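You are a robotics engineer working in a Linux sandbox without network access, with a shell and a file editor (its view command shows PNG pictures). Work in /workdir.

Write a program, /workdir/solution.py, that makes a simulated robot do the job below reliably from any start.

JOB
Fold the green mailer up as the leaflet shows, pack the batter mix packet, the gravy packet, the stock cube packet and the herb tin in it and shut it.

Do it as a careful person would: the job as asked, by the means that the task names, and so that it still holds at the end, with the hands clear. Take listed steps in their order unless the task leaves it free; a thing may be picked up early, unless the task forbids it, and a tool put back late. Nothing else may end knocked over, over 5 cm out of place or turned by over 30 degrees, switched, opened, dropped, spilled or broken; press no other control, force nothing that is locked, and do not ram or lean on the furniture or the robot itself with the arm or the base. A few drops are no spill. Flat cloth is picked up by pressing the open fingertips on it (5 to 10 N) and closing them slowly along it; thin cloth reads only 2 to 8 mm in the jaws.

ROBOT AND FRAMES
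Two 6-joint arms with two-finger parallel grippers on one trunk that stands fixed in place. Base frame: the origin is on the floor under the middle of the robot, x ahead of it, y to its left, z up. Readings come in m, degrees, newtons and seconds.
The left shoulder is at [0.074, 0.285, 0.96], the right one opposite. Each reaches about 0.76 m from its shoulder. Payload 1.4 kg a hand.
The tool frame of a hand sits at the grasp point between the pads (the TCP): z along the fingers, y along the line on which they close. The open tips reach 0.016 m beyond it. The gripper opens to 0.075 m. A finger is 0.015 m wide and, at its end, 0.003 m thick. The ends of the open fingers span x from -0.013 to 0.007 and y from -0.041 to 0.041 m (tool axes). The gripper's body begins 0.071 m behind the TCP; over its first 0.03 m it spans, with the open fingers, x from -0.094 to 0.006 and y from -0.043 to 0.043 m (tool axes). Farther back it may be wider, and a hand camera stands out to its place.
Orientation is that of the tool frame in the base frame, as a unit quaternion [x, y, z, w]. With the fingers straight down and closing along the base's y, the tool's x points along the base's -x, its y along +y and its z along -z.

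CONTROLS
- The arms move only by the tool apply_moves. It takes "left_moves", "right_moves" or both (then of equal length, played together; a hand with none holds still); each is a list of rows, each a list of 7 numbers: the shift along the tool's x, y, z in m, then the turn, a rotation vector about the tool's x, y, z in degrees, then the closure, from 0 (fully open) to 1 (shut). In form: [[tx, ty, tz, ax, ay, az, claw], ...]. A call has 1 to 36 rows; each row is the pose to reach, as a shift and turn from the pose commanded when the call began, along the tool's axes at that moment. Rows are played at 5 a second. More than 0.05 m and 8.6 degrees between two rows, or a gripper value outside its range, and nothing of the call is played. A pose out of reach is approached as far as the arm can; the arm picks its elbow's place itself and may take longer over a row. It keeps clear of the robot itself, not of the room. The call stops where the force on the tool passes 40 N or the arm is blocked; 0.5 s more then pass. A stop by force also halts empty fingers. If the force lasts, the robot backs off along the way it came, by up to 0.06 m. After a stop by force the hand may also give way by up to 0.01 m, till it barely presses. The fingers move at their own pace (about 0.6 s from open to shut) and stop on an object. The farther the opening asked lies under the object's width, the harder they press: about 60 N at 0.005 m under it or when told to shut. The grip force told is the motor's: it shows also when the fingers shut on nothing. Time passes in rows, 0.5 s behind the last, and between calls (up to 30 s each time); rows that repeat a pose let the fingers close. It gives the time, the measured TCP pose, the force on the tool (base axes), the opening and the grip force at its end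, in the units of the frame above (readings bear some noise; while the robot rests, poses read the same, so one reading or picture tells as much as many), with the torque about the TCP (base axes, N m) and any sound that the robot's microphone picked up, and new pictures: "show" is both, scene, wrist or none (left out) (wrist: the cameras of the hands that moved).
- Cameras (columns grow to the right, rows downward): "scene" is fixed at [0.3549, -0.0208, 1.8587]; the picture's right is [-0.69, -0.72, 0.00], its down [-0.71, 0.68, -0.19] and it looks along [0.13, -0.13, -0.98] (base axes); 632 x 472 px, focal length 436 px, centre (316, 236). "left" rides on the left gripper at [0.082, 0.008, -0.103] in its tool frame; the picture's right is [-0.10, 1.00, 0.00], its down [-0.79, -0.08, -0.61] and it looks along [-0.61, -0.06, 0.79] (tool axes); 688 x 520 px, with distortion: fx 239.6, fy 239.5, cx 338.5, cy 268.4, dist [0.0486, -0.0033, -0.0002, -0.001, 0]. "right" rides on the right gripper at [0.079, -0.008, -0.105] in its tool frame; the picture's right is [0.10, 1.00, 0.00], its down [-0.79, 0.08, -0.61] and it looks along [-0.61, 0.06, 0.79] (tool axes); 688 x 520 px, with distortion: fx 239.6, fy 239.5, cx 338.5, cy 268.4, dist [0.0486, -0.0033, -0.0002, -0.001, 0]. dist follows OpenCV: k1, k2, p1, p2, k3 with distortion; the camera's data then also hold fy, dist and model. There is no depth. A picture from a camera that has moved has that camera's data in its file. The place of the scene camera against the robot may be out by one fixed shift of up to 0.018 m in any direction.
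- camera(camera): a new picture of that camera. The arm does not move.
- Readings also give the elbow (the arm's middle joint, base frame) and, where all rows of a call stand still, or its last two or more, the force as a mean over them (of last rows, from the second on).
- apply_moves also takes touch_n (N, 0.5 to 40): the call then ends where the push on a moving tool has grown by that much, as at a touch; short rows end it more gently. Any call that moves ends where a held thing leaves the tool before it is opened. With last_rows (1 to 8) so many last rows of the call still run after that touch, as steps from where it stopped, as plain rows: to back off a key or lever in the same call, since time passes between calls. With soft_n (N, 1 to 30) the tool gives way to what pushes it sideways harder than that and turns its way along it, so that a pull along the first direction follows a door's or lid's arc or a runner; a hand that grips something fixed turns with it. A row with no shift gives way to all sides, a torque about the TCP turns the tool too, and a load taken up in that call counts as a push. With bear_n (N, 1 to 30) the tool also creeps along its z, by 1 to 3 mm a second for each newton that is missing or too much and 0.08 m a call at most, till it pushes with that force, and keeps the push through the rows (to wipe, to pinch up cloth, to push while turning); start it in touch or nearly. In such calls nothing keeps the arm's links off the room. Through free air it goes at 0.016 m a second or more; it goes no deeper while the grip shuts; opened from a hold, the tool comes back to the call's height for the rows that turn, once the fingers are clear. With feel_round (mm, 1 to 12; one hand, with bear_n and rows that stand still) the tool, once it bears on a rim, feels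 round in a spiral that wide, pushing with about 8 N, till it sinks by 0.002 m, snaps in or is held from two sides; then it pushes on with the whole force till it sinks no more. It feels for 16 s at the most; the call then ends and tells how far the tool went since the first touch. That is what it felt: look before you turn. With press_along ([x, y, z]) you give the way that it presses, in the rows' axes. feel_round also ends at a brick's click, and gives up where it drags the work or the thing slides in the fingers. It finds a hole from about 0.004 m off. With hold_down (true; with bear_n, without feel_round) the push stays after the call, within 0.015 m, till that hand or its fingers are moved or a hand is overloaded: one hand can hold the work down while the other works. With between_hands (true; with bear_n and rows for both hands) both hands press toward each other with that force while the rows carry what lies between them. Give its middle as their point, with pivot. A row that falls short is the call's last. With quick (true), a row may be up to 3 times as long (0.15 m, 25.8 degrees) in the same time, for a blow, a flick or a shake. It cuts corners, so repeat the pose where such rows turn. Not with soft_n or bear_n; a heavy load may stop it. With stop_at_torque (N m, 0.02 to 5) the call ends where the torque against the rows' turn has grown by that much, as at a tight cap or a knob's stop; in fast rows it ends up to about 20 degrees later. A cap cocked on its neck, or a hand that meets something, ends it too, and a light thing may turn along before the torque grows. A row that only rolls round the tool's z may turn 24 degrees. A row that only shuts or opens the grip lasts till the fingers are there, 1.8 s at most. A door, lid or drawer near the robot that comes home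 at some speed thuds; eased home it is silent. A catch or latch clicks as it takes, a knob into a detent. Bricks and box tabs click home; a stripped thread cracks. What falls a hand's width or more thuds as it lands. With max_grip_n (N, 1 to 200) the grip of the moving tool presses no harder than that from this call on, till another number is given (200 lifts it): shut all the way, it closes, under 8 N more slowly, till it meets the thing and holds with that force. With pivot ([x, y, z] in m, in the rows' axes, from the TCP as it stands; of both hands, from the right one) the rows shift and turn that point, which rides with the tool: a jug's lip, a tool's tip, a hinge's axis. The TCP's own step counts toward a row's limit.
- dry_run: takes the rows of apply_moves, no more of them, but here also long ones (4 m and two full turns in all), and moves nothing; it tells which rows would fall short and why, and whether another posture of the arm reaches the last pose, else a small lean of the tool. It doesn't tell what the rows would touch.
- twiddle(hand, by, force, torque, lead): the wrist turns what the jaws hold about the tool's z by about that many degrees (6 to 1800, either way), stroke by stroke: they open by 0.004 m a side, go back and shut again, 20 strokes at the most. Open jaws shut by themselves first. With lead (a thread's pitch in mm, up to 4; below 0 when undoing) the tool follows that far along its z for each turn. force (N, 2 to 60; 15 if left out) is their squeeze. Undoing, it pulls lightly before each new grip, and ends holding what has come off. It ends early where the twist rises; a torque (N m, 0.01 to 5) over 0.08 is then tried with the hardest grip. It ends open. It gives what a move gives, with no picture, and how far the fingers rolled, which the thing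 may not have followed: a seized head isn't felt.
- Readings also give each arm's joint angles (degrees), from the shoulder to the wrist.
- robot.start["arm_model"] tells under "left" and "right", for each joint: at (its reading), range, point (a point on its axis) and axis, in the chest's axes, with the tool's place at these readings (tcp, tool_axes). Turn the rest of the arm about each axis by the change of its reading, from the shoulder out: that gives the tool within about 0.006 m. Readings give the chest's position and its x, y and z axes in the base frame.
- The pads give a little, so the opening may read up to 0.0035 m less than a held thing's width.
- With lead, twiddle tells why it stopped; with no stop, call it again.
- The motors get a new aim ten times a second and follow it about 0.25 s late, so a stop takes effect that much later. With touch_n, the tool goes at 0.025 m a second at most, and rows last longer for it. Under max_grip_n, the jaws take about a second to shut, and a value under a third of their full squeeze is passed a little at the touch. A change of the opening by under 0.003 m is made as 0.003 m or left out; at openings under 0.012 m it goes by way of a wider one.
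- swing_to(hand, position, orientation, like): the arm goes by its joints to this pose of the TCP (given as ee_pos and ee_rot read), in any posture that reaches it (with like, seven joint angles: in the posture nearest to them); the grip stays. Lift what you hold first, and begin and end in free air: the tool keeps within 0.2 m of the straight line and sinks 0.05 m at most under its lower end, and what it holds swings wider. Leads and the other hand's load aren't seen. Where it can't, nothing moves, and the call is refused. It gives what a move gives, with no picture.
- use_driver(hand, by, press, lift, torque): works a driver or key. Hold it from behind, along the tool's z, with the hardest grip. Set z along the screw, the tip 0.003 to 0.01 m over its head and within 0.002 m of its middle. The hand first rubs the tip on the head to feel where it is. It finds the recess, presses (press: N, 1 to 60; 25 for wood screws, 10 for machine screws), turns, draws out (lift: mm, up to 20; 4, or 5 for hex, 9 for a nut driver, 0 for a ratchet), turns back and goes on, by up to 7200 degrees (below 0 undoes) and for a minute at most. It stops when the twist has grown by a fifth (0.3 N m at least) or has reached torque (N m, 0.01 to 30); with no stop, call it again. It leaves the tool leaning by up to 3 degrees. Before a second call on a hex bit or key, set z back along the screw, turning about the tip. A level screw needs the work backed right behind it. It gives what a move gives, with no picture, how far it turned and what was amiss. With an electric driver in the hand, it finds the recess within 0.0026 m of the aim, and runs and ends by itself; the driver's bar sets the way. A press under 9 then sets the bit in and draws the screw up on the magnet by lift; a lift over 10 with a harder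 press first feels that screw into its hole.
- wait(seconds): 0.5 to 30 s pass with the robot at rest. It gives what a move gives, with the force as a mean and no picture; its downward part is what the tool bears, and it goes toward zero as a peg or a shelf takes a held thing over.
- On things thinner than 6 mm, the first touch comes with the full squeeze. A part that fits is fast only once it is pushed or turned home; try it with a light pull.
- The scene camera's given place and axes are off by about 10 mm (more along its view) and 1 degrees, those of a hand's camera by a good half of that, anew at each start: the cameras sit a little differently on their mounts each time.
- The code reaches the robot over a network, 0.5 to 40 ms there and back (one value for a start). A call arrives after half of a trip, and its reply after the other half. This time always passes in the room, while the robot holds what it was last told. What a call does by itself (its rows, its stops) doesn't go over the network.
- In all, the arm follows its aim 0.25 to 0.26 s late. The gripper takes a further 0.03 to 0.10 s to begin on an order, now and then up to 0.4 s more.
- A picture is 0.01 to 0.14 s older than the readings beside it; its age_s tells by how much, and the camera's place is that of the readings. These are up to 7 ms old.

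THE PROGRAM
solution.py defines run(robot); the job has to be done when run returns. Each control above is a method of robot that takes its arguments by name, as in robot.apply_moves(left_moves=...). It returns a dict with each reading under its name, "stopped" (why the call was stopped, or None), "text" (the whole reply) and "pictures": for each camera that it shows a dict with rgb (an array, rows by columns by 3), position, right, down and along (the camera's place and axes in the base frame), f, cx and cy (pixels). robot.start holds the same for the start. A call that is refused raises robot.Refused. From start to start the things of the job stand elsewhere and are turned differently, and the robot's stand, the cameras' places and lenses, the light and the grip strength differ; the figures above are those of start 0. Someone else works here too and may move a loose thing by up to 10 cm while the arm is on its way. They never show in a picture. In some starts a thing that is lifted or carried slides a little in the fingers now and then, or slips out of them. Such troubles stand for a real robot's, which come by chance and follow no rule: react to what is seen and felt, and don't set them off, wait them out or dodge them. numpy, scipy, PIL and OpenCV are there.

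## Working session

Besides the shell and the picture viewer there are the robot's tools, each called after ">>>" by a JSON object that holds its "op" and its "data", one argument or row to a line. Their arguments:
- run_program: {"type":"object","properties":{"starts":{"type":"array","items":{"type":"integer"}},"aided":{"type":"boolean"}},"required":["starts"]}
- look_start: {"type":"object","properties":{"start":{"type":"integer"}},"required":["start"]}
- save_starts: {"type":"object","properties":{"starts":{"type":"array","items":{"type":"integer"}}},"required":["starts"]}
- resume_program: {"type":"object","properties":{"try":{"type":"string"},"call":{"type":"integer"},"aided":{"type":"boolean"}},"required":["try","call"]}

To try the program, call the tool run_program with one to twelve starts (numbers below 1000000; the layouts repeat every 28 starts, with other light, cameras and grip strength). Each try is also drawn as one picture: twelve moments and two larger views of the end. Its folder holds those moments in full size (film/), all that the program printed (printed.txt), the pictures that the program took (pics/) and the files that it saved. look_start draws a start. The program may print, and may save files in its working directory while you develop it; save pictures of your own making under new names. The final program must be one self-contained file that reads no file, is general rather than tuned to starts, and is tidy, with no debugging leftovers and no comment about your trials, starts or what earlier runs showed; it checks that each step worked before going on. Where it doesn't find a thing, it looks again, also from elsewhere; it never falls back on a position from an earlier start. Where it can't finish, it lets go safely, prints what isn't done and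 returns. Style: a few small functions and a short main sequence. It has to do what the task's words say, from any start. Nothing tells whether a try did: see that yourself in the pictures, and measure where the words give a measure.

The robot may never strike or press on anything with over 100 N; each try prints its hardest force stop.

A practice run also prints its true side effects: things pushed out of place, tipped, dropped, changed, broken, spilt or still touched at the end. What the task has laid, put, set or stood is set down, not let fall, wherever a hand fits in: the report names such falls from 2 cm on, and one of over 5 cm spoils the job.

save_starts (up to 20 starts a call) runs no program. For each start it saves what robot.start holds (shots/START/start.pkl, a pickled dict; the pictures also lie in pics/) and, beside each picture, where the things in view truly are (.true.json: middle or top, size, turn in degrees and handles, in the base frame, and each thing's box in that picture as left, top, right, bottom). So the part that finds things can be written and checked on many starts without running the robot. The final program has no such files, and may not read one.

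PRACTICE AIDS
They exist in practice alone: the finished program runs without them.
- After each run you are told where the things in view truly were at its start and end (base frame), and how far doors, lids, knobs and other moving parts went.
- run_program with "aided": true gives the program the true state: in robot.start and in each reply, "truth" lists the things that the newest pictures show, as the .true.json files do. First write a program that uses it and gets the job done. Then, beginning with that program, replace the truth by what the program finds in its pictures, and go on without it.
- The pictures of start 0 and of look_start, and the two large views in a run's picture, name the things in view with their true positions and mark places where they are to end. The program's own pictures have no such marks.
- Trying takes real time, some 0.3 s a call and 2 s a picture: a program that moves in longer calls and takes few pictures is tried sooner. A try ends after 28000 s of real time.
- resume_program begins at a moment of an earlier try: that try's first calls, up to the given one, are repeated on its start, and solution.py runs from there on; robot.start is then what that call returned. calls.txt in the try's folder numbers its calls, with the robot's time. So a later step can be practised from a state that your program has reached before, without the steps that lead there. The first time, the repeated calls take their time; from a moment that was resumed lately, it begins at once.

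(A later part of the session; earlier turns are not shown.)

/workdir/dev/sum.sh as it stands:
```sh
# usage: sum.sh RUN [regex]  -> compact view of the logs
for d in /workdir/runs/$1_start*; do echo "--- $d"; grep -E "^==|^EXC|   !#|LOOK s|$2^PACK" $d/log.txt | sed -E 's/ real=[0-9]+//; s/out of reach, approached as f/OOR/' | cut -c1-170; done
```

>>> {"op": "run_program", "data": {
  "starts": [35,13,20,21],
  "aided": true
}}

```text
start 35: the program ran to its end; ended at 446 s after 352 calls; force stops 0; side effects: none; picture: runs/113_start35/film.png
truly, at the start (base frame, m): green mailer middle [0.45, 0.272, 0.741], turned -142.0 degrees; batter mix packet middle [0.659, -0.172, 0.755], turned -89.0 degrees; green mailer inside top [0.453, 0.269, 0.743], turned -142.0 degrees; gravy packet middle [0.585, -0.169, 0.754], turned -94.0 degrees; stock cube packet middle [0.511, -0.167, 0.753], turned -90.0 degrees; herb tin middle [0.437, -0.164, 0.754], turned -95.0 degrees; green mailer right inner wall middle [0.283, 0.142, 0.741], turned to 0.0 degrees (shut 90.0, open 0.0); green mailer right wall top middle [0.311, 0.163, 0.741], turned to 0.0 degrees (shut 90.0, open 0.0); green mailer right outer wall middle [0.339, 0.185, 0.741], turned to 0.0 degrees (shut 90.0, open 0.0); green mailer right front ear middle [0.284, 0.266, 0.741], turned to -0.0 degrees (shut 90.0, open 0.0); green mailer right back ear middle [0.404, 0.112, 0.741], turned to 0.0 degrees (shut 90.0, open 0.0); pot stand frame middle [0.555, -0.565, 0.749], turned -90.0 degrees; green mailer right lid wing middle [0.477, 0.042, 0.741], turned to 0.0 degrees (shut 90.0, open 0.0); green mailer front wall middle [0.39, 0.35, 0.741], turned to 0.0 degrees (shut 90.0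, open 0.0); green mailer back wall middle [0.512, 0.194, 0.741], turned to -0.0 degrees (shut 90.0, open 0.0); dark slat middle [0.655, -0.535, 0.749], turned -88.0 degrees
truly, at the end (base frame, m): green mailer middle [0.375, 0.178, 0.741], turned -94.0 degrees; batter mix packet middle [0.639, -0.179, 0.755], turned -92.0 degrees; green mailer inside top [0.379, 0.177, 0.743], turned -94.0 degrees; gravy packet middle [0.405, 0.133, 0.753], turned -92.0 degrees; stock cube packet middle [0.415, 0.22, 0.752], turned 80.0 degrees; herb tin middle [0.352, 0.136, 0.753], turned 83.0 degrees; green mailer right front ear middle [0.285, 0.051, 0.772], turned to -23.7 degrees (shut 90.0, open 0.0); green mailer right inner wall middle [0.36, -0.034, 0.742], turned to 0.0 degrees (shut 90.0, open 0.0); green mailer right wall top middle [0.362, 0.001, 0.742], turned to 0.1 degrees (shut 90.0, open 0.0); green mailer left front ear middle [0.304, 0.315, 0.772], turned to -23.7 degrees (shut 90.0, open 0.0); green mailer right outer wall middle [0.365, 0.037, 0.742], turned to 0.0 degrees (shut 90.0, open 0.0); green mailer left wall top middle [0.387, 0.354, 0.742], turned to 0.0 degrees (shut 90.0, open 0.0); green mailer left inner wall middle [0.39, 0.389, 0.742], turned to -0.0 degrees (shut 90.0, open 0.0); green mailer left outer wall middle [0.385, 0.318, 0.742], turned to 0.0 degrees (shut 90.0, open 0.0); green mailer left back ear middle [0.482, 0.305, 0.742], turned to 0.0 degrees (shut 90.0, open 0.0); green mailer right back ear middle [0.463, 0.036, 0.742], turned to 0.1 degrees (shut 90.0, open 0.0)
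truly, parts that move: green mailer right inner wall turns from 90 (shut) to 0 (open) degrees: 0 at the start, 0 to 0 on the way, 0 at the end; green mailer right wall top turns from 90 (shut) to 0 (open) degrees: 0 at the start, 0 to 0.1 on the way, 0.1 at the end; green mailer right outer wall turns from 90 (shut) to 0 (open) degrees: 0 at the start, 0 to 0.1 on the way, 0 at the end; green mailer right front ear turns from 90 (shut) to 0 (open) degrees: -0 at the start, -52.1 to -0 on the way, -23.7 at the end; green mailer right back ear turns from 90 (shut) to 0 (open) degrees: 0 at the start, 0 to 0.1 on the way, 0.1 at the end; green mailer right lid wing turns from 90 (shut) to 0 (open) degrees: 0 at the start, 0 to 0 on the way, 0 at the end; green mailer front wall turns from 90 (shut) to 0 (open) degrees: 0 at the start, 0 to 153.3 on the way, 86.3 at the end; green mailer back wall turns from 90 (shut) to 0 (open) degrees: -0 at the start, -0 to -0 on the way, -0 at the end
EXC Unfinished("pack item didn't work") [('run', 1804), ('pack', 1660)]

start 13: the program ran to its end; ended at 371 s after 293 calls; force stops 0; side effects: none; picture: runs/113_start13/film.png
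truly, at the start (base frame, m): green mailer middle [0.454, 0.107, 0.741], turned -37.0 degrees; batter mix packet middle [0.509, -0.339, 0.755], turned 94.0 degrees; green mailer inside top [0.457, 0.11, 0.743], turned -37.0 degrees; gravy packet middle [0.583, -0.337, 0.754], turned 89.0 degrees; stock cube packet middle [0.657, -0.336, 0.753], turned 93.0 degrees; herb tin middle [0.731, -0.334, 0.754], turned 88.0 degrees; green mailer left front ear middle [0.288, 0.111, 0.741], turned to -0.0 degrees (shut 90.0, open 0.0); green mailer front wall middle [0.394, 0.029, 0.741], turned to 0.0 degrees (shut 90.0, open 0.0); green mailer left outer wall middle [0.342, 0.193, 0.741], turned to 0.0 degrees (shut 90.0, open 0.0); green mailer left wall top middle [0.314, 0.215, 0.741], turned to 0.0 degrees (shut 90.0, open 0.0); green mailer left inner wall middle [0.286, 0.236, 0.741], turned to 0.0 degrees (shut 90.0, open 0.0); green mailer right front ear middle [0.502, -0.052, 0.741], turned to -0.0 degrees (shut 90.0, open 0.0); green mailer left back ear middle [0.407, 0.267, 0.741], turned to 0.0 degrees (shut 90.0, open 0.0); green mailer right outer wall middle [0.566, 0.022, 0.741], turned to 0.0 degrees (shut 90.0, open 0.0); green mailer back wall middle [0.515, 0.186, 0.741], turned to -0.0 degrees (shut 90.0, open 0.0); green mailer right wall top middle [0.595, 0.0, 0.741], turned to 0.0 degrees (shut 90.0, open 0.0)
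truly, at the end (base frame, m): green mailer middle [0.385, 0.164, 0.741], turned -90.0 degrees; batter mix packet middle [0.362, 0.187, 0.754], turned -94.0 degrees; green mailer inside top [0.389, 0.164, 0.743], turned -90.0 degrees; gravy packet middle [0.414, 0.125, 0.753], turned -93.0 degrees; stock cube packet middle [0.654, -0.336, 0.753], turned 92.0 degrees; herb tin middle [0.731, -0.334, 0.754], turned 88.0 degrees; green mailer right front ear middle [0.297, 0.034, 0.77], turned to -36.0 degrees (shut 90.0, open 0.0); green mailer right inner wall middle [0.386, -0.049, 0.742], turned to 0.0 degrees (shut 90.0, open 0.0); green mailer left front ear middle [0.297, 0.293, 0.77], turned to -33.7 degrees (shut 90.0, open 0.0); green mailer right wall top middle [0.385, -0.013, 0.742], turned to 0.2 degrees (shut 90.0, open 0.0); green mailer left wall top middle [0.384, 0.34, 0.742], turned to -0.0 degrees (shut 90.0, open 0.0); green mailer left inner wall middle [0.384, 0.376, 0.742], turned to 0.0 degrees (shut 90.0, open 0.0); green mailer left outer wall middle [0.384, 0.305, 0.742], turned to 0.0 degrees (shut 90.0, open 0.0); green mailer right outer wall middle [0.385, 0.023, 0.741], turned to 0.0 degrees (shut 90.0, open 0.0); green mailer left back ear middle [0.482, 0.299, 0.742], turned to 0.0 degrees (shut 90.0, open 0.0); green mailer right back ear middle [0.483, 0.029, 0.742], turned to 0.1 degrees (shut 90.0, open 0.0)
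truly, parts that move: green mailer left front ear turns from 90 (shut) to 0 (open) degrees: -0 at the start, -69.8 to -0 on the way, -33.7 at the end; green mailer front wall turns from 90 (shut) to 0 (open) degrees: 0 at the start, 0 to 158.6 on the way, 81.5 at the end; green mailer left outer wall turns from 90 (shut) to 0 (open) degrees: 0 at the start, 0 to 0.1 on the way, 0 at the end; green mailer left wall top turns from 90 (shut) to 0 (open) degrees: 0 at the start, 0 to 0 on the way, -0 at the end; green mailer left inner wall turns from 90 (shut) to 0 (open) degrees: 0 at the start, 0 to 0 on the way, 0 at the end; green mailer right front ear turns from 90 (shut) to 0 (open) degrees: -0 at the start, -69.8 to 2 on the way, -36 at the end; green mailer left back ear turns from 90 (shut) to 0 (open) degrees: 0 at the start, 0 to 0 on the way, 0 at the end; green mailer right outer wall turns from 90 (shut) to 0 (open) degrees: 0 at the start, 0 to 0.1 on the way, 0 at the end
EXC Unfinished("pack item didn't work") [('run', 1804), ('pack', 1660)]

start 20: the program ran to its end; ended at 122 s after 97 calls; force stops 0; side effects: none; picture: runs/113_start20/film.png
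truly, at the start (base frame, m): green mailer middle [0.34, 0.195, 0.741], turned -93.0 degrees; batter mix packet middle [0.244, -0.121, 0.755], turned -1.0 degrees; green mailer inside top [0.344, 0.195, 0.743], turned -93.0 degrees; gravy packet middle [0.239, -0.195, 0.754], turned -7.0 degrees; stock cube packet middle [0.233, -0.269, 0.753], turned -2.0 degrees; herb tin middle [0.227, -0.343, 0.754], turned -8.0 degrees; green mailer right front ear middle [0.235, 0.066, 0.741], turned to -0.0 degrees (shut 90.0, open 0.0); green mailer right outer wall middle [0.333, 0.054, 0.741], turned to 0.0 degrees (shut 90.0, open 0.0); green mailer right wall top middle [0.331, 0.019, 0.741], turned to 0.0 degrees (shut 90.0, open 0.0); green mailer right inner wall middle [0.329, -0.017, 0.741], turned to 0.0 degrees (shut 90.0, open 0.0); small steel tray middle [0.236, -0.229, 0.746], turned -5.0 degrees; green mailer front wall middle [0.242, 0.201, 0.741], turned to 0.0 degrees (shut 90.0, open 0.0); green mailer right back ear middle [0.431, 0.055, 0.741], turned to 0.0 degrees (shut 90.0, open 0.0); green mailer back wall middle [0.439, 0.19, 0.741], turned to -0.0 degrees (shut 90.0, open 0.0); green mailer right lid wing middle [0.531, 0.063, 0.741], turned to 0.0 degrees (shut 90.0, open 0.0); green mailer left front ear middle [0.25, 0.335, 0.741], turned to -0.0 degrees (shut 90.0, open 0.0)
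truly, at the end (base frame, m): green mailer middle [0.353, 0.229, 0.742], turned -85.0 degrees; batter mix packet middle [0.244, -0.121, 0.755], turned -1.0 degrees; green mailer inside top [0.357, 0.229, 0.743], turned -85.0 degrees; gravy packet middle [0.239, -0.195, 0.754], turned -7.0 degrees; stock cube packet middle [0.233, -0.269, 0.753], turned -2.0 degrees; green mailer right inner wall middle [0.373, 0.018, 0.742], turned to -0.0 degrees (shut 90.0, open 0.0); green mailer right wall top middle [0.369, 0.053, 0.742], turned to 0.0 degrees (shut 90.0, open 0.0); green mailer left wall top middle [0.336, 0.405, 0.742], turned to 0.0 degrees (shut 90.0, open 0.0); green mailer right outer wall middle [0.366, 0.089, 0.742], turned to 0.0 degrees (shut 90.0, open 0.0); green mailer left inner wall middle [0.332, 0.44, 0.742], turned to 0.0 degrees (shut 90.0, open 0.0); green mailer right front ear middle [0.268, 0.085, 0.742], turned to 0.5 degrees (shut 90.0, open 0.0); green mailer left outer wall middle [0.339, 0.369, 0.742], turned to 0.0 degrees (shut 90.0, open 0.0); green mailer left back ear middle [0.437, 0.372, 0.742], turned to 0.1 degrees (shut 90.0, open 0.0); green mailer left front ear middle [0.243, 0.354, 0.742], turned to 0.0 degrees (shut 90.0, open 0.0); green mailer right back ear middle [0.463, 0.104, 0.742], turned to 0.0 degrees (shut 90.0, open 0.0); green mailer front wall middle [0.254, 0.22, 0.742], turned to 0.0 degrees (shut 90.0, open 0.0)
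truly, parts that move: green mailer right front ear turns from 90 (shut) to 0 (open) degrees: -0 at the start, -0 to 0.5 on the way, 0.5 at the end; green mailer right outer wall turns from 90 (shut) to 0 (open) degrees: 0 at the start, 0 to 0 on the way, 0 at the end; green mailer right wall top turns from 90 (shut) to 0 (open) degrees: 0 at the start, 0 to 0 on the way, 0 at the end; green mailer right inner wall turns from 90 (shut) to 0 (open) degrees: 0 at the start, 0 to 0 on the way, -0 at the end; green mailer front wall turns from 90 (shut) to 0 (open) degrees: 0 at the start, 0 to 0 on the way, 0 at the end; green mailer right back ear turns from 90 (shut) to 0 (open) degrees: 0 at the start, 0 to 0 on the way, 0 at the end; green mailer back wall turns from 90 (shut) to 0 (open) degrees: -0 at the start, -0 to -0 on the way, -0 at the end; green mailer right lid wing turns from 90 (shut) to 0 (open) degrees: 0 at the start, 0 to 0 on the way, 0 at the end
EXC Unfinished("slide blank didn't work") [('run', 1804), ('<lambda>', 1668)]

start 21: the program ran to its end; ended at 430 s after 324 calls; force stops 0; side effects: none; picture: runs/113_start21/film.png
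truly, at the start (base frame, m): green mailer middle [0.414, 0.092, 0.741], turned -101.0 degrees; batter mix packet middle [0.533, -0.244, 0.755], turned -33.0 degrees; green mailer inside top [0.418, 0.091, 0.743], turned -101.0 degrees; gravy packet middle [0.489, -0.304, 0.754], turned -38.0 degrees; stock cube packet middle [0.445, -0.363, 0.753], turned -34.0 degrees; herb tin middle [0.401, -0.423, 0.754], turned -39.0 degrees; green mailer right front ear middle [0.291, -0.021, 0.741], turned to -0.0 degrees (shut 90.0, open 0.0); green mailer front wall middle [0.317, 0.112, 0.741], turned to 0.0 degrees (shut 90.0, open 0.0); green mailer right outer wall middle [0.386, -0.046, 0.741], turned to 0.0 degrees (shut 90.0, open 0.0); green mailer right wall top middle [0.378, -0.081, 0.741], turned to 0.0 degrees (shut 90.0, open 0.0); green mailer right inner wall middle [0.371, -0.116, 0.741], turned to 0.0 degrees (shut 90.0, open 0.0); green mailer right back ear middle [0.483, -0.06, 0.741], turned to 0.0 degrees (shut 90.0, open 0.0); small steel tray middle [0.469, -0.331, 0.746], turned -36.0 degrees; green mailer left front ear middle [0.345, 0.243, 0.741], turned to -0.0 degrees (shut 90.0, open 0.0); green mailer back wall middle [0.511, 0.072, 0.741], turned to -0.0 degrees (shut 90.0, open 0.0); green mailer left outer wall middle [0.442, 0.23, 0.741], turned to 0.0 degrees (shut 90.0, open 0.0)
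truly, at the end (base frame, m): green mailer middle [0.377, 0.176, 0.741], turned -91.0 degrees; batter mix packet middle [0.354, 0.202, 0.754], turned 83.0 degrees; green mailer inside top [0.381, 0.176, 0.743], turned -91.0 degrees; gravy packet middle [0.411, 0.135, 0.753], turned 87.0 degrees; stock cube packet middle [0.415, 0.222, 0.752], turned 83.0 degrees; herb tin middle [0.355, 0.126, 0.753], turned 87.0 degrees; green mailer front wall middle [0.306, 0.177, 0.773], turned to 81.8 degrees (shut 90.0, open 0.0); green mailer right front ear middle [0.292, 0.045, 0.771], turned to -25.5 degrees (shut 90.0, open 0.0); green mailer back wall middle [0.477, 0.174, 0.742], turned to 0.0 degrees (shut 90.0, open 0.0); green mailer right outer wall middle [0.375, 0.035, 0.742], turned to 0.0 degrees (shut 90.0, open 0.0); green mailer left front ear middle [0.296, 0.309, 0.771], turned to -25.5 degrees (shut 90.0, open 0.0); green mailer left wall top middle [0.38, 0.353, 0.742], turned to 0.0 degrees (shut 90.0, open 0.0); green mailer left inner wall middle [0.381, 0.388, 0.742], turned to -0.0 degrees (shut 90.0, open 0.0); green mailer left outer wall middle [0.38, 0.317, 0.742], turned to 0.0 degrees (shut 90.0, open 0.0); green mailer right wall top middle [0.375, -0.001, 0.742], turned to 0.0 degrees (shut 90.0, open 0.0); green mailer right back ear middle [0.473, 0.039, 0.742], turned to 0.1 degrees (shut 90.0, open 0.0)
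truly, parts that move: green mailer right front ear turns from 90 (shut) to 0 (open) degrees: -0 at the start, -54.1 to 0.3 on the way, -25.5 at the end; green mailer front wall turns from 90 (shut) to 0 (open) degrees: 0 at the start, 0 to 153.8 on the way, 81.8 at the end; green mailer right outer wall turns from 90 (shut) to 0 (open) degrees: 0 at the start, 0 to 0 on the way, 0 at the end; green mailer right wall top turns from 90 (shut) to 0 (open) degrees: 0 at the start, 0 to 0 on the way, 0 at the end; green mailer right inner wall turns from 90 (shut) to 0 (open) degrees: 0 at the start, 0 to 0 on the way, 0 at the end; green mailer right back ear turns from 90 (shut) to 0 (open) degrees: 0 at the start, 0 to 0.1 on the way, 0.1 at the end; green mailer left front ear turns from 90 (shut) to 0 (open) degrees: -0 at the start, -54.1 to -0 on the way, -25.5 at the end; green mailer back wall turns from 90 (shut) to 0 (open) degrees: -0 at the start, -0 to -0 on the way, 0 at the end
Stopped in pack_item: the herb tin slipped out
Stopped in pack_item: the jaws missed the herb tin
Stopped in pack_item: the herb tin slipped out
== #324 END t=430 real=501
```

```bash
cd /workdir; bash dev/sum.sh 113 | grep -v "LOOK s" 
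```

```text
--- /workdir/runs/113_start13
== #15 STEP lay it within reach t=23
== #15 slide_blank 0 t=23
== #44 slide_blank 1 t=59
== #64 STEP fold the front wall t=82
== #64 raise_front 0 t=82
== #64 lift_front_edge 0 t=82
== #109 STEP pack t=156
== #119 pack_item batte 0 t=164
PACK #159 batte share 1.24 off(13 -1 1 y-3 t0)
== #159 pack_item gravy 0 t=214
PACK #199 gravy share 0.95 off(-2 -4 0 y-3 t0)
== #199 pack_item stock 0 t=266
== #224 pack_item stock 1 t=293
== #246 pack_item stock 2 t=320
== #268 pack_item stock 3 t=346
EXC Unfinished("pack item didn't work") [('run', 1804), ('pack', 1660)]
--- /workdir/runs/113_start20
== #15 STEP lay it within reach t=24
== #15 slide_blank 0 t=24
== #37 slide_blank 1 t=53
== #57 slide_blank 2 t=76
== #77 slide_blank 3 t=99
EXC Unfinished("slide blank didn't work") [('run', 1804), ('<lambda>', 1668)]
--- /workdir/runs/113_start21
== #15 STEP lay it within reach t=24
== #15 slide_blank 0 t=24
== #39 STEP fold the front wall t=53
== #39 raise_front 0 t=53
== #39 lift_front_edge 0 t=53
   !#70 GAP 7
== #84 STEP pack t=127
== #95 pack_item batte 0 t=134
PACK #132 batte share 1.32 off(10 -1 1 y-5 t0)
== #132 pack_item gravy 0 t=180
PACK #170 gravy share 0.97 off(-2 0 0 y-3 t0)
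== #170 pack_item stock 0 t=226
   !#202 right hand OOR row 1 (row 1: the arm is stretched; short by 0.0 m and 3.0 degrees)
PACK #212 stock share 1.12 off(-4 2 0 y-6 t0)
== #212 pack_item herb  0 t=276
PACK #238 herb  share 0.00 off(527 48 2 y41 t0)
== #238 pack_item herb  1 t=313
PACK #262 herb  share 0.00 off(527 49 2 y55 t0)
== #262 pack_item herb  2 t=349
PACK #286 herb  share 0.00 off(510 28 7 y82 t10)
== #286 pack_item herb  3 t=385
PACK #324 herb  share 1.02 off(1 3 1 y-2 t0)
== #324 END t=430
--- /workdir/runs/113_start35
== #15 STEP lay it within reach t=26
== #15 slide_blank 0 t=26
== #44 slide_blank 1 t=62
== #68 slide_blank 2 t=89
== #88 STEP fold the front wall t=113
== #88 raise_front 0 t=113
== #88 lift_front_edge 0 t=113
== #133 STEP pack t=187
== #141 pack_item gravy 0 t=194
PACK #180 gravy share 1.01 off(-1 -1 0 y1 t0)
== #180 pack_item stock 0 t=236
PACK #217 stock share 1.09 off(-2 2 0 y-6 t0)
== #217 pack_item herb  0 t=286
PACK #254 herb  share 1.03 off(-5 4 1 y-3 t0)
== #254 pack_item batte 0 t=335
== #278 pack_item batte 1 t=361
== #304 pack_item batte 2 t=392
== #327 pack_item batte 3 t=418
EXC Unfinished("pack item didn't work") [('run', 1804), ('pack', 1660)]
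```

```bash
cd /workdir; ls; wc -l src/*; ls runs | tail -20; cat dev/mk.sh; cat dev/pk.txt
```

```text
dev
pics
runs
shots
solution.py
src
src_091
src_094
src_100
src_109
start0
view
  182 src/a_base.py
  125 src/b_model.py
  320 src/c_track.py
  295 src/d_rig.py
  557 src/e_fold.py
  182 src/f_pack.py
   27 src/g_main.py
 1688 total
100_start9
101_start9
102_start9
103_start9
104_start9
105_start9
106_start9
107_start9
108_start9
109_start9
110_start13
110_start20
110_start21
110_start7
111_start7
112_start7
113_start13
113_start20
113_start21
113_start35
# usage: bash dev/mk.sh ["python lines"]  -> development solution.py
cd /workdir; cat src/[a-z]_*.py > dev/core.py; cat dev/core.py dev/wrap.py > solution.py; echo "$1" >> solution.py
def _pk(rig):
    global on_spot
    on_spot=lambda rig:True
    pack(rig)
STEPS=STEPS[:3]+(('pack',_pk),)
STOP=r'front.* [2]$'
```

```bash
cd /workdir; cat src/a_base.py src/b_model.py
```

```text
"""Fold the green mailer, pack the three packets and the herb tin in it, and shut it.

A model of the mailer's panels is fitted to the pictures. The fit tells where the mailer
lies, how far each crease is folded, and how far the arms are off their readings. Each
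step is planned from that fit, checked with new pictures, and repeated if it fell short.

Lengths are in mm, angles in degrees and forces in N. In the mailer's frame the origin
lies on the table under the middle of its floor, x points to its right wall and y to its lid.
"""
import re
from collections import Counter, namedtuple

import cv2
import numpy as np
from scipy.ndimage import map_coordinates
from scipy.optimize import least_squares
from scipy.spatial.distance import cdist
from scipy.spatial.transform import Rotation

TABLE = 740.0
SIDE = {'left': -1, 'right': 1}
OTHER = {'left': 'right', 'right': 'left'}


class Unfinished(Exception):
    """A step that can't be done."""


class Stopped(Exception):
    """A hand met something that it didn't expect."""


# ---------------------------------------------------------------- geometry

def vec(*values):
    return np.array(values, float)


def unit(v):
    return v / (np.linalg.norm(v, axis=-1, keepdims=True) + 1e-12)


def cos(angle):
    return np.cos(np.radians(angle))


def sin(angle):
    return np.sin(np.radians(angle))


def atan(y, x):
    return np.degrees(np.arctan2(y, x))


def heading(angle):
    return vec(cos(angle), sin(angle), 0)


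def turn(rotation_vector):
    return cv2.Rodrigues(np.radians(np.array(rotation_vector, float)))[0]


def turn_between(a, b):
    """The rotation vector, in a's axes, that takes orientation a to b."""
    return np.degrees(cv2.Rodrigues(a.T @ b)[0].ravel())


def rx(angle):
    return turn([angle, 0, 0])


def rz(angle):
    return turn([0, 0, angle])


def blend(a, b, share):
    return a @ turn(share * turn_between(a, b))


def box_distance(points, low, high):
    return np.linalg.norm(points - np.clip(points, low, high), axis=-1)


UP = vec(0, 0, 1)
FINGERS_DOWN = np.diag([-1.0, 1, -1])


def lean(roll, toward=0, tilt=0):
    """Fingers down, their sloping side facing `roll`, their tips swung `toward` a heading."""
    return turn(np.cross(heading(toward), UP) * tilt) @ rz(roll) @ FINGERS_DOWN


# ---------------------------------------------------------------- the arms' build

JOINT_LOW = vec(-148, -88, 2, -88, 2, -118)
JOINT_HIGH = vec(173, 118, 175, 88, 178, 118)
JOINT_ZERO = vec(0, 0, 90, 90, 90, 0)
JOINT_POINTS = vec((60, 0, 919.1), (80, 0, 960), (80, 0, 1224), (325, 0, 1284), (325, 0, 1210), (325, 0, 1174.7))
JOINT_STIFFNESS = vec(80, 80, 80, 10, 10, 10) * 1000 * np.pi / 180    # N mm a degree
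FINGERTIP = vec(-3, 0, 16)
FULL_GAP = 75.0
TRUNK = vec((-70, -430, 830), (170, 430, 890))

Posture = namedtuple('Posture', 'tcp rot points axes')


def posture(hand, joints):
    """The tool's pose and the joints' axes in the base frame."""
    s = -SIDE[hand]
    shoulder = vec(0, 300 * s, 0)
    rest_axes = vec((0, 0, -s), (0, 1, 0), (0, 1, 0), (0, 1, 0), (s, 0, 0), (0, 0, s))
    rot, shift, points, axes = np.eye(3), shoulder, [], []
    for point, axis, angle in zip(JOINT_POINTS, rest_axes, joints - JOINT_ZERO):
        points.append(rot @ point + shift)
        axes.append(rot @ axis)
        rot = rot @ turn(axis * angle)
        shift = points[-1] - rot @ point
    return Posture(rot @ vec(281, 0, 1043.7) + shift, rot @ FINGERS_DOWN, np.array(points), np.array(axes))


def joints_for(hand, tcp, rot):
    """The joint angles of a tool pose. Those of a pose out of reach lie outside their range."""
    s = -SIDE[hand]
    wrist = tcp + rot @ vec(-44, 0, -166.3) - vec(60, 300 * s, 960)
    azimuth = atan(wrist[1], wrist[0])
    m = rz(-azimuth) @ rot @ FINGERS_DOWN
    pitch, swing, roll = atan(m[0, 2], m[2, 2]), atan(-m[1, 2], np.hypot(m[1, 0], m[1, 1])), atan(m[1, 0], m[1, 1])
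    out, up = np.hypot(*wrist[:2]) - 20 + 74 * sin(pitch), wrist[2] + 74 * cos(pitch)
    upper, fore = 264, np.hypot(245, 60)
    elbow = np.degrees(np.arccos(np.clip((out ** 2 + up ** 2 - upper ** 2 - fore ** 2) / (2 * upper * fore), -1, 1)))
    lift = atan(out, up) - atan(fore * sin(elbow), upper + fore * cos(elbow))
    bend = elbow + atan(60, 245) if elbow > 0 else upper + fore - np.hypot(out, up)
    return vec(-s * azimuth, lift, bend, pitch - lift - bend + 180, 90 + s * swing, s * roll)


def joint_room(joints):
    """How far the nearest joint is from its limit; a stretched elbow counts as one."""
    return min((joints - JOINT_LOW).min(), (JOINT_HIGH - joints).min(), joints[2] - 25)


def nearest_joints(hand, place, rot, point, errors):
    """Joint readings that bring a point of the tool to a place, giving up some lean if need be."""
    true = joints_for(hand, place - rot @ point, rot)
    error = errors(true - errors(true))
    if joint_room(true - error) >= 3:
        return true - error

    def miss(joints):
        pose = posture(hand, joints + error)
        return np.r_[pose.tcp + pose.rot @ point - place, 0.3 * turn_between(pose.rot, rot)]

    low, high = JOINT_LOW + vec(3, 3, 26, 3, 3, 3), JOINT_HIGH - 3
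    return least_squares(miss, np.clip(true - error, low + 1, high - 1), bounds=(low, high), max_nfev=30).x


def weight_torques(hand, joints):
    """What the arm's own weight loads each joint with, in N m."""
    pose = posture(hand, joints)
    p = pose.points
    links = ((1.2, (p[1] + p[2]) / 2), (1.0, (p[2] + p[3]) / 2), (0.45, p[4]), (0.4, p[5]),
             (0.6, pose.tcp + pose.rot @ vec(-40, 0, -110)))
    levers = np.cross(pose.axes, UP)
    torques = np.zeros(6)
    for carried_by, (mass, middle) in enumerate(links, 2):
        torques[:carried_by] += mass * 9.81e-3 * np.sum((middle - p) * levers, axis=1)[:carried_by]
    return torques


def arm_balls(hand, joints, gap):
    """Middles and radii of balls that fill the arm. The last three are its camera and bracket."""
    pose = posture(hand, joints)
    p = pose.points
    limbs = [*np.linspace(p[1], p[2], 6), *np.linspace(p[2], p[3], 6)[1:], p[4] + 30 * -SIDE[hand] * pose.axes[4]]
    tool = [(-44, 0, z, 38) for z in (-165, -135)]
    tool += [(x, y, -90, 26) for x in (-72, -44, -16) for y in (-28, 28)]
    for s in (-1, 1):
        tool += [(x, s * (gap / 2 + y), z, r) for x, y, z, r in
                 ((-3, 1, 11, 6), (-6, 1, 0, 9), (-11, 1, -14, 13), (-10, 4, -34, 16), (-28, 4, -36, 16),
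                  (-12, 8, -58, 18), (-44, 8, -60, 18))]
    tool = np.array(tool + [(25, 0, -112, 16), (52, 0, -118, 16), (86, 0, -112, 28)])
    middles = np.r_[limbs, pose.tcp + tool[:, :3] @ pose.rot.T]
    return middles, np.r_[np.full(len(limbs), 46), tool[:, 3]]


# ---------------------------------------------------------------- the mailer's build

CARD = 3.0
Panel = namedtuple('Panel', 'parent hinge outward outline')


def make_panels():
    """The flat blank, with each panel after the one that it hangs on."""
    def whole(half):
        return half + [(-x, y) for x, y in half[::-1]]

    ear = [(105, 69), (162, 69), (166, 73), (166, 113.5), (141, 126), (105, 128.5)]
    wing = [(96.5, 133), (112, 139), (125, 149), (140, 167), (152.3, 188), (152.3, 234), (96.5, 254)]
    panels = {
        'floor': Panel(None, (0, 0), 0, whole([(108, -66.5), (108, 66.5)])),
        'front': Panel('floor', (0, -66.5), -90,
                       whole([(0, -120.5), (7.4, -123.6), (10.5, -131), (105, -131), (105, -66.5)])),
        'back': Panel('floor', (0, 66.5), 90, whole([(105, 66.5), (105, 131)])),
        'lid': Panel('back', (0, 131), 90, whole([(96.5, 131), (96.5, 260.7)])),
        'tuck': Panel('lid', (0, 260.7), 90, whole([(92, 260.7), (92, 299), (89, 309), (82, 316), (72, 319)])),
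    }
    for hand, s in SIDE.items():
        for name, parent, hinge, outline in (
                ('front ear', 'front', 105, [(x, -y) for x, y in ear[::-1]]),
                ('back ear', 'back', 105, ear),
                ('wing', 'lid', 96.5, wing),
                ('outer', 'floor', 108, [(108, -67.3), (173.3, -67.3), (173.3, 67.3), (108, 67.3)]),
                ('top', hand + ' outer', 173.3, [(173.3, -63), (180, -63), (180, 63), (173.3, 63)]),
                ('inner', hand + ' top', 180, [(180, -63), (243, -60), (243, 60), (180, 63)])):
            panels[f'{hand} {name}'] = Panel(parent, (s * hinge, 0), 90 - 90 * s,
                                             [(s * x, y) for x, y in outline[::s]])
    return panels


PANELS = make_panels()
CREASES = list(PANELS)[1:]
PANEL_BOXES = np.array([[(*bound(panel.outline, axis=0), 0) for panel in PANELS.values()] for bound in (np.min, np.max)])
MAP_ORIGIN, MAP_SCALE = vec(260, 140), 2


def side_folded(hand, outer, top, inner):
    return {hand + ' outer': outer, hand + ' top': top, hand + ' inner': inner}


def hangs_on(name, crease):
    return name is not None and (name == crease or hangs_on(PANELS[name].parent, crease))


def make_panel_map():
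    """The flat blank as a picture of panel numbers, with -1 where there is no card."""
    picture = np.full((470 * MAP_SCALE, 520 * MAP_SCALE), -1, np.int16)
    for number, panel in enumerate(PANELS.values()):
        cv2.fillPoly(picture, [np.int32(np.round((panel.outline + MAP_ORIGIN) * MAP_SCALE))], number)
    return picture


PANEL_MAP = make_panel_map()
MOVED_BY = np.array([[hangs_on(name, crease) for crease in CREASES] for name in PANELS])


def panel_at(flat):
    """The numbers of the panels at points of the flat blank."""
    cell = np.clip((flat[..., :2] + MAP_ORIGIN) * MAP_SCALE + 0.5, 0, vec(*PANEL_MAP.shape[::-1]) - 1).astype(int)
    return PANEL_MAP[cell[..., 1], cell[..., 0]]


Rim = namedtuple('Rim', 'panel flat outward cut')


def make_rim(spacing=6):
    """Points along the panels' outlines; `cut` marks those on an open cut edge."""
    rows = []
    for number, panel in enumerate(PANELS.values()):
        corners = np.c_[panel.outline, np.zeros(len(panel.outline))]
        for a, b in zip(corners, np.roll(corners, -1, axis=0)):
            count = int(np.linalg.norm(b - a) / spacing)
            rows += [(number, a + (b - a) * (k + 0.5) / count, np.cross(unit(b - a), UP)) for k in range(count)]
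    panel, flat, outward = map(np.array, zip(*rows))
    tab = (abs(flat[:, 0]) > 242) & (abs(abs(flat[:, 1]) - 35) < 14)
    return Rim(*(part[~tab] for part in (panel, flat, outward, panel_at(flat + outward) < 0)))


RIM = make_rim()


class Shape:
    """The mailer with its creases at given angles: for each panel, flat points map to rot @ point + shift."""

    def __init__(self, angles, origin=vec(0, 0, 0), yaw=0.0):
        placed = {'floor': (rz(yaw), origin + UP * CARD / 2)}
        self.hinges = []
        for name in CREASES:
            panel = PANELS[name]
            rot, shift = placed[panel.parent]
            hinge, axis = vec(*panel.hinge, 0), heading(panel.outward - 90)
            folded = rot @ turn(axis * angles.get(name, 0))
            placed[name] = (folded, shift + (rot - folded) @ hinge)
            self.hinges.append((rot @ hinge + shift, rot @ axis))
        self.placed = placed
        self.rots, self.shifts = map(np.array, zip(*placed.values()))

    def point(self, name, x, y, inward=0.0):
        """A point of the flat blank, `inward` off the middle of the card toward its inner face."""
        rot, shift = self.placed[name]
        return rot @ vec(x, y, inward) + shift

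    def inward(self, name):
        return self.placed[name][0][:, 2]

    def outlines(self):
        return [np.array([self.point(name, *corner) for corner in panel.outline]) for name, panel in PANELS.items()]

    def distance(self, points):
        flat = (points - self.shifts[:, None]) @ self.rots
        return box_distance(flat, *PANEL_BOXES[:, :, None]).min(axis=0)

    def first_hit(self, eye, targets):
        """Where the rays from the eye meet card, as a share of the way to their targets."""
        start = np.einsum('pij,pi->pj', self.rots, eye - self.shifts)[:, None]
        rays = (targets - eye) @ self.rots
        share = -start[..., 2] / (rays[..., 2] + 1e-9)
        on_card = panel_at(start + share[..., None] * rays) == np.arange(len(PANELS))[:, None]
        return np.where(on_card & (share > 0), share, np.inf).min(axis=0)
```

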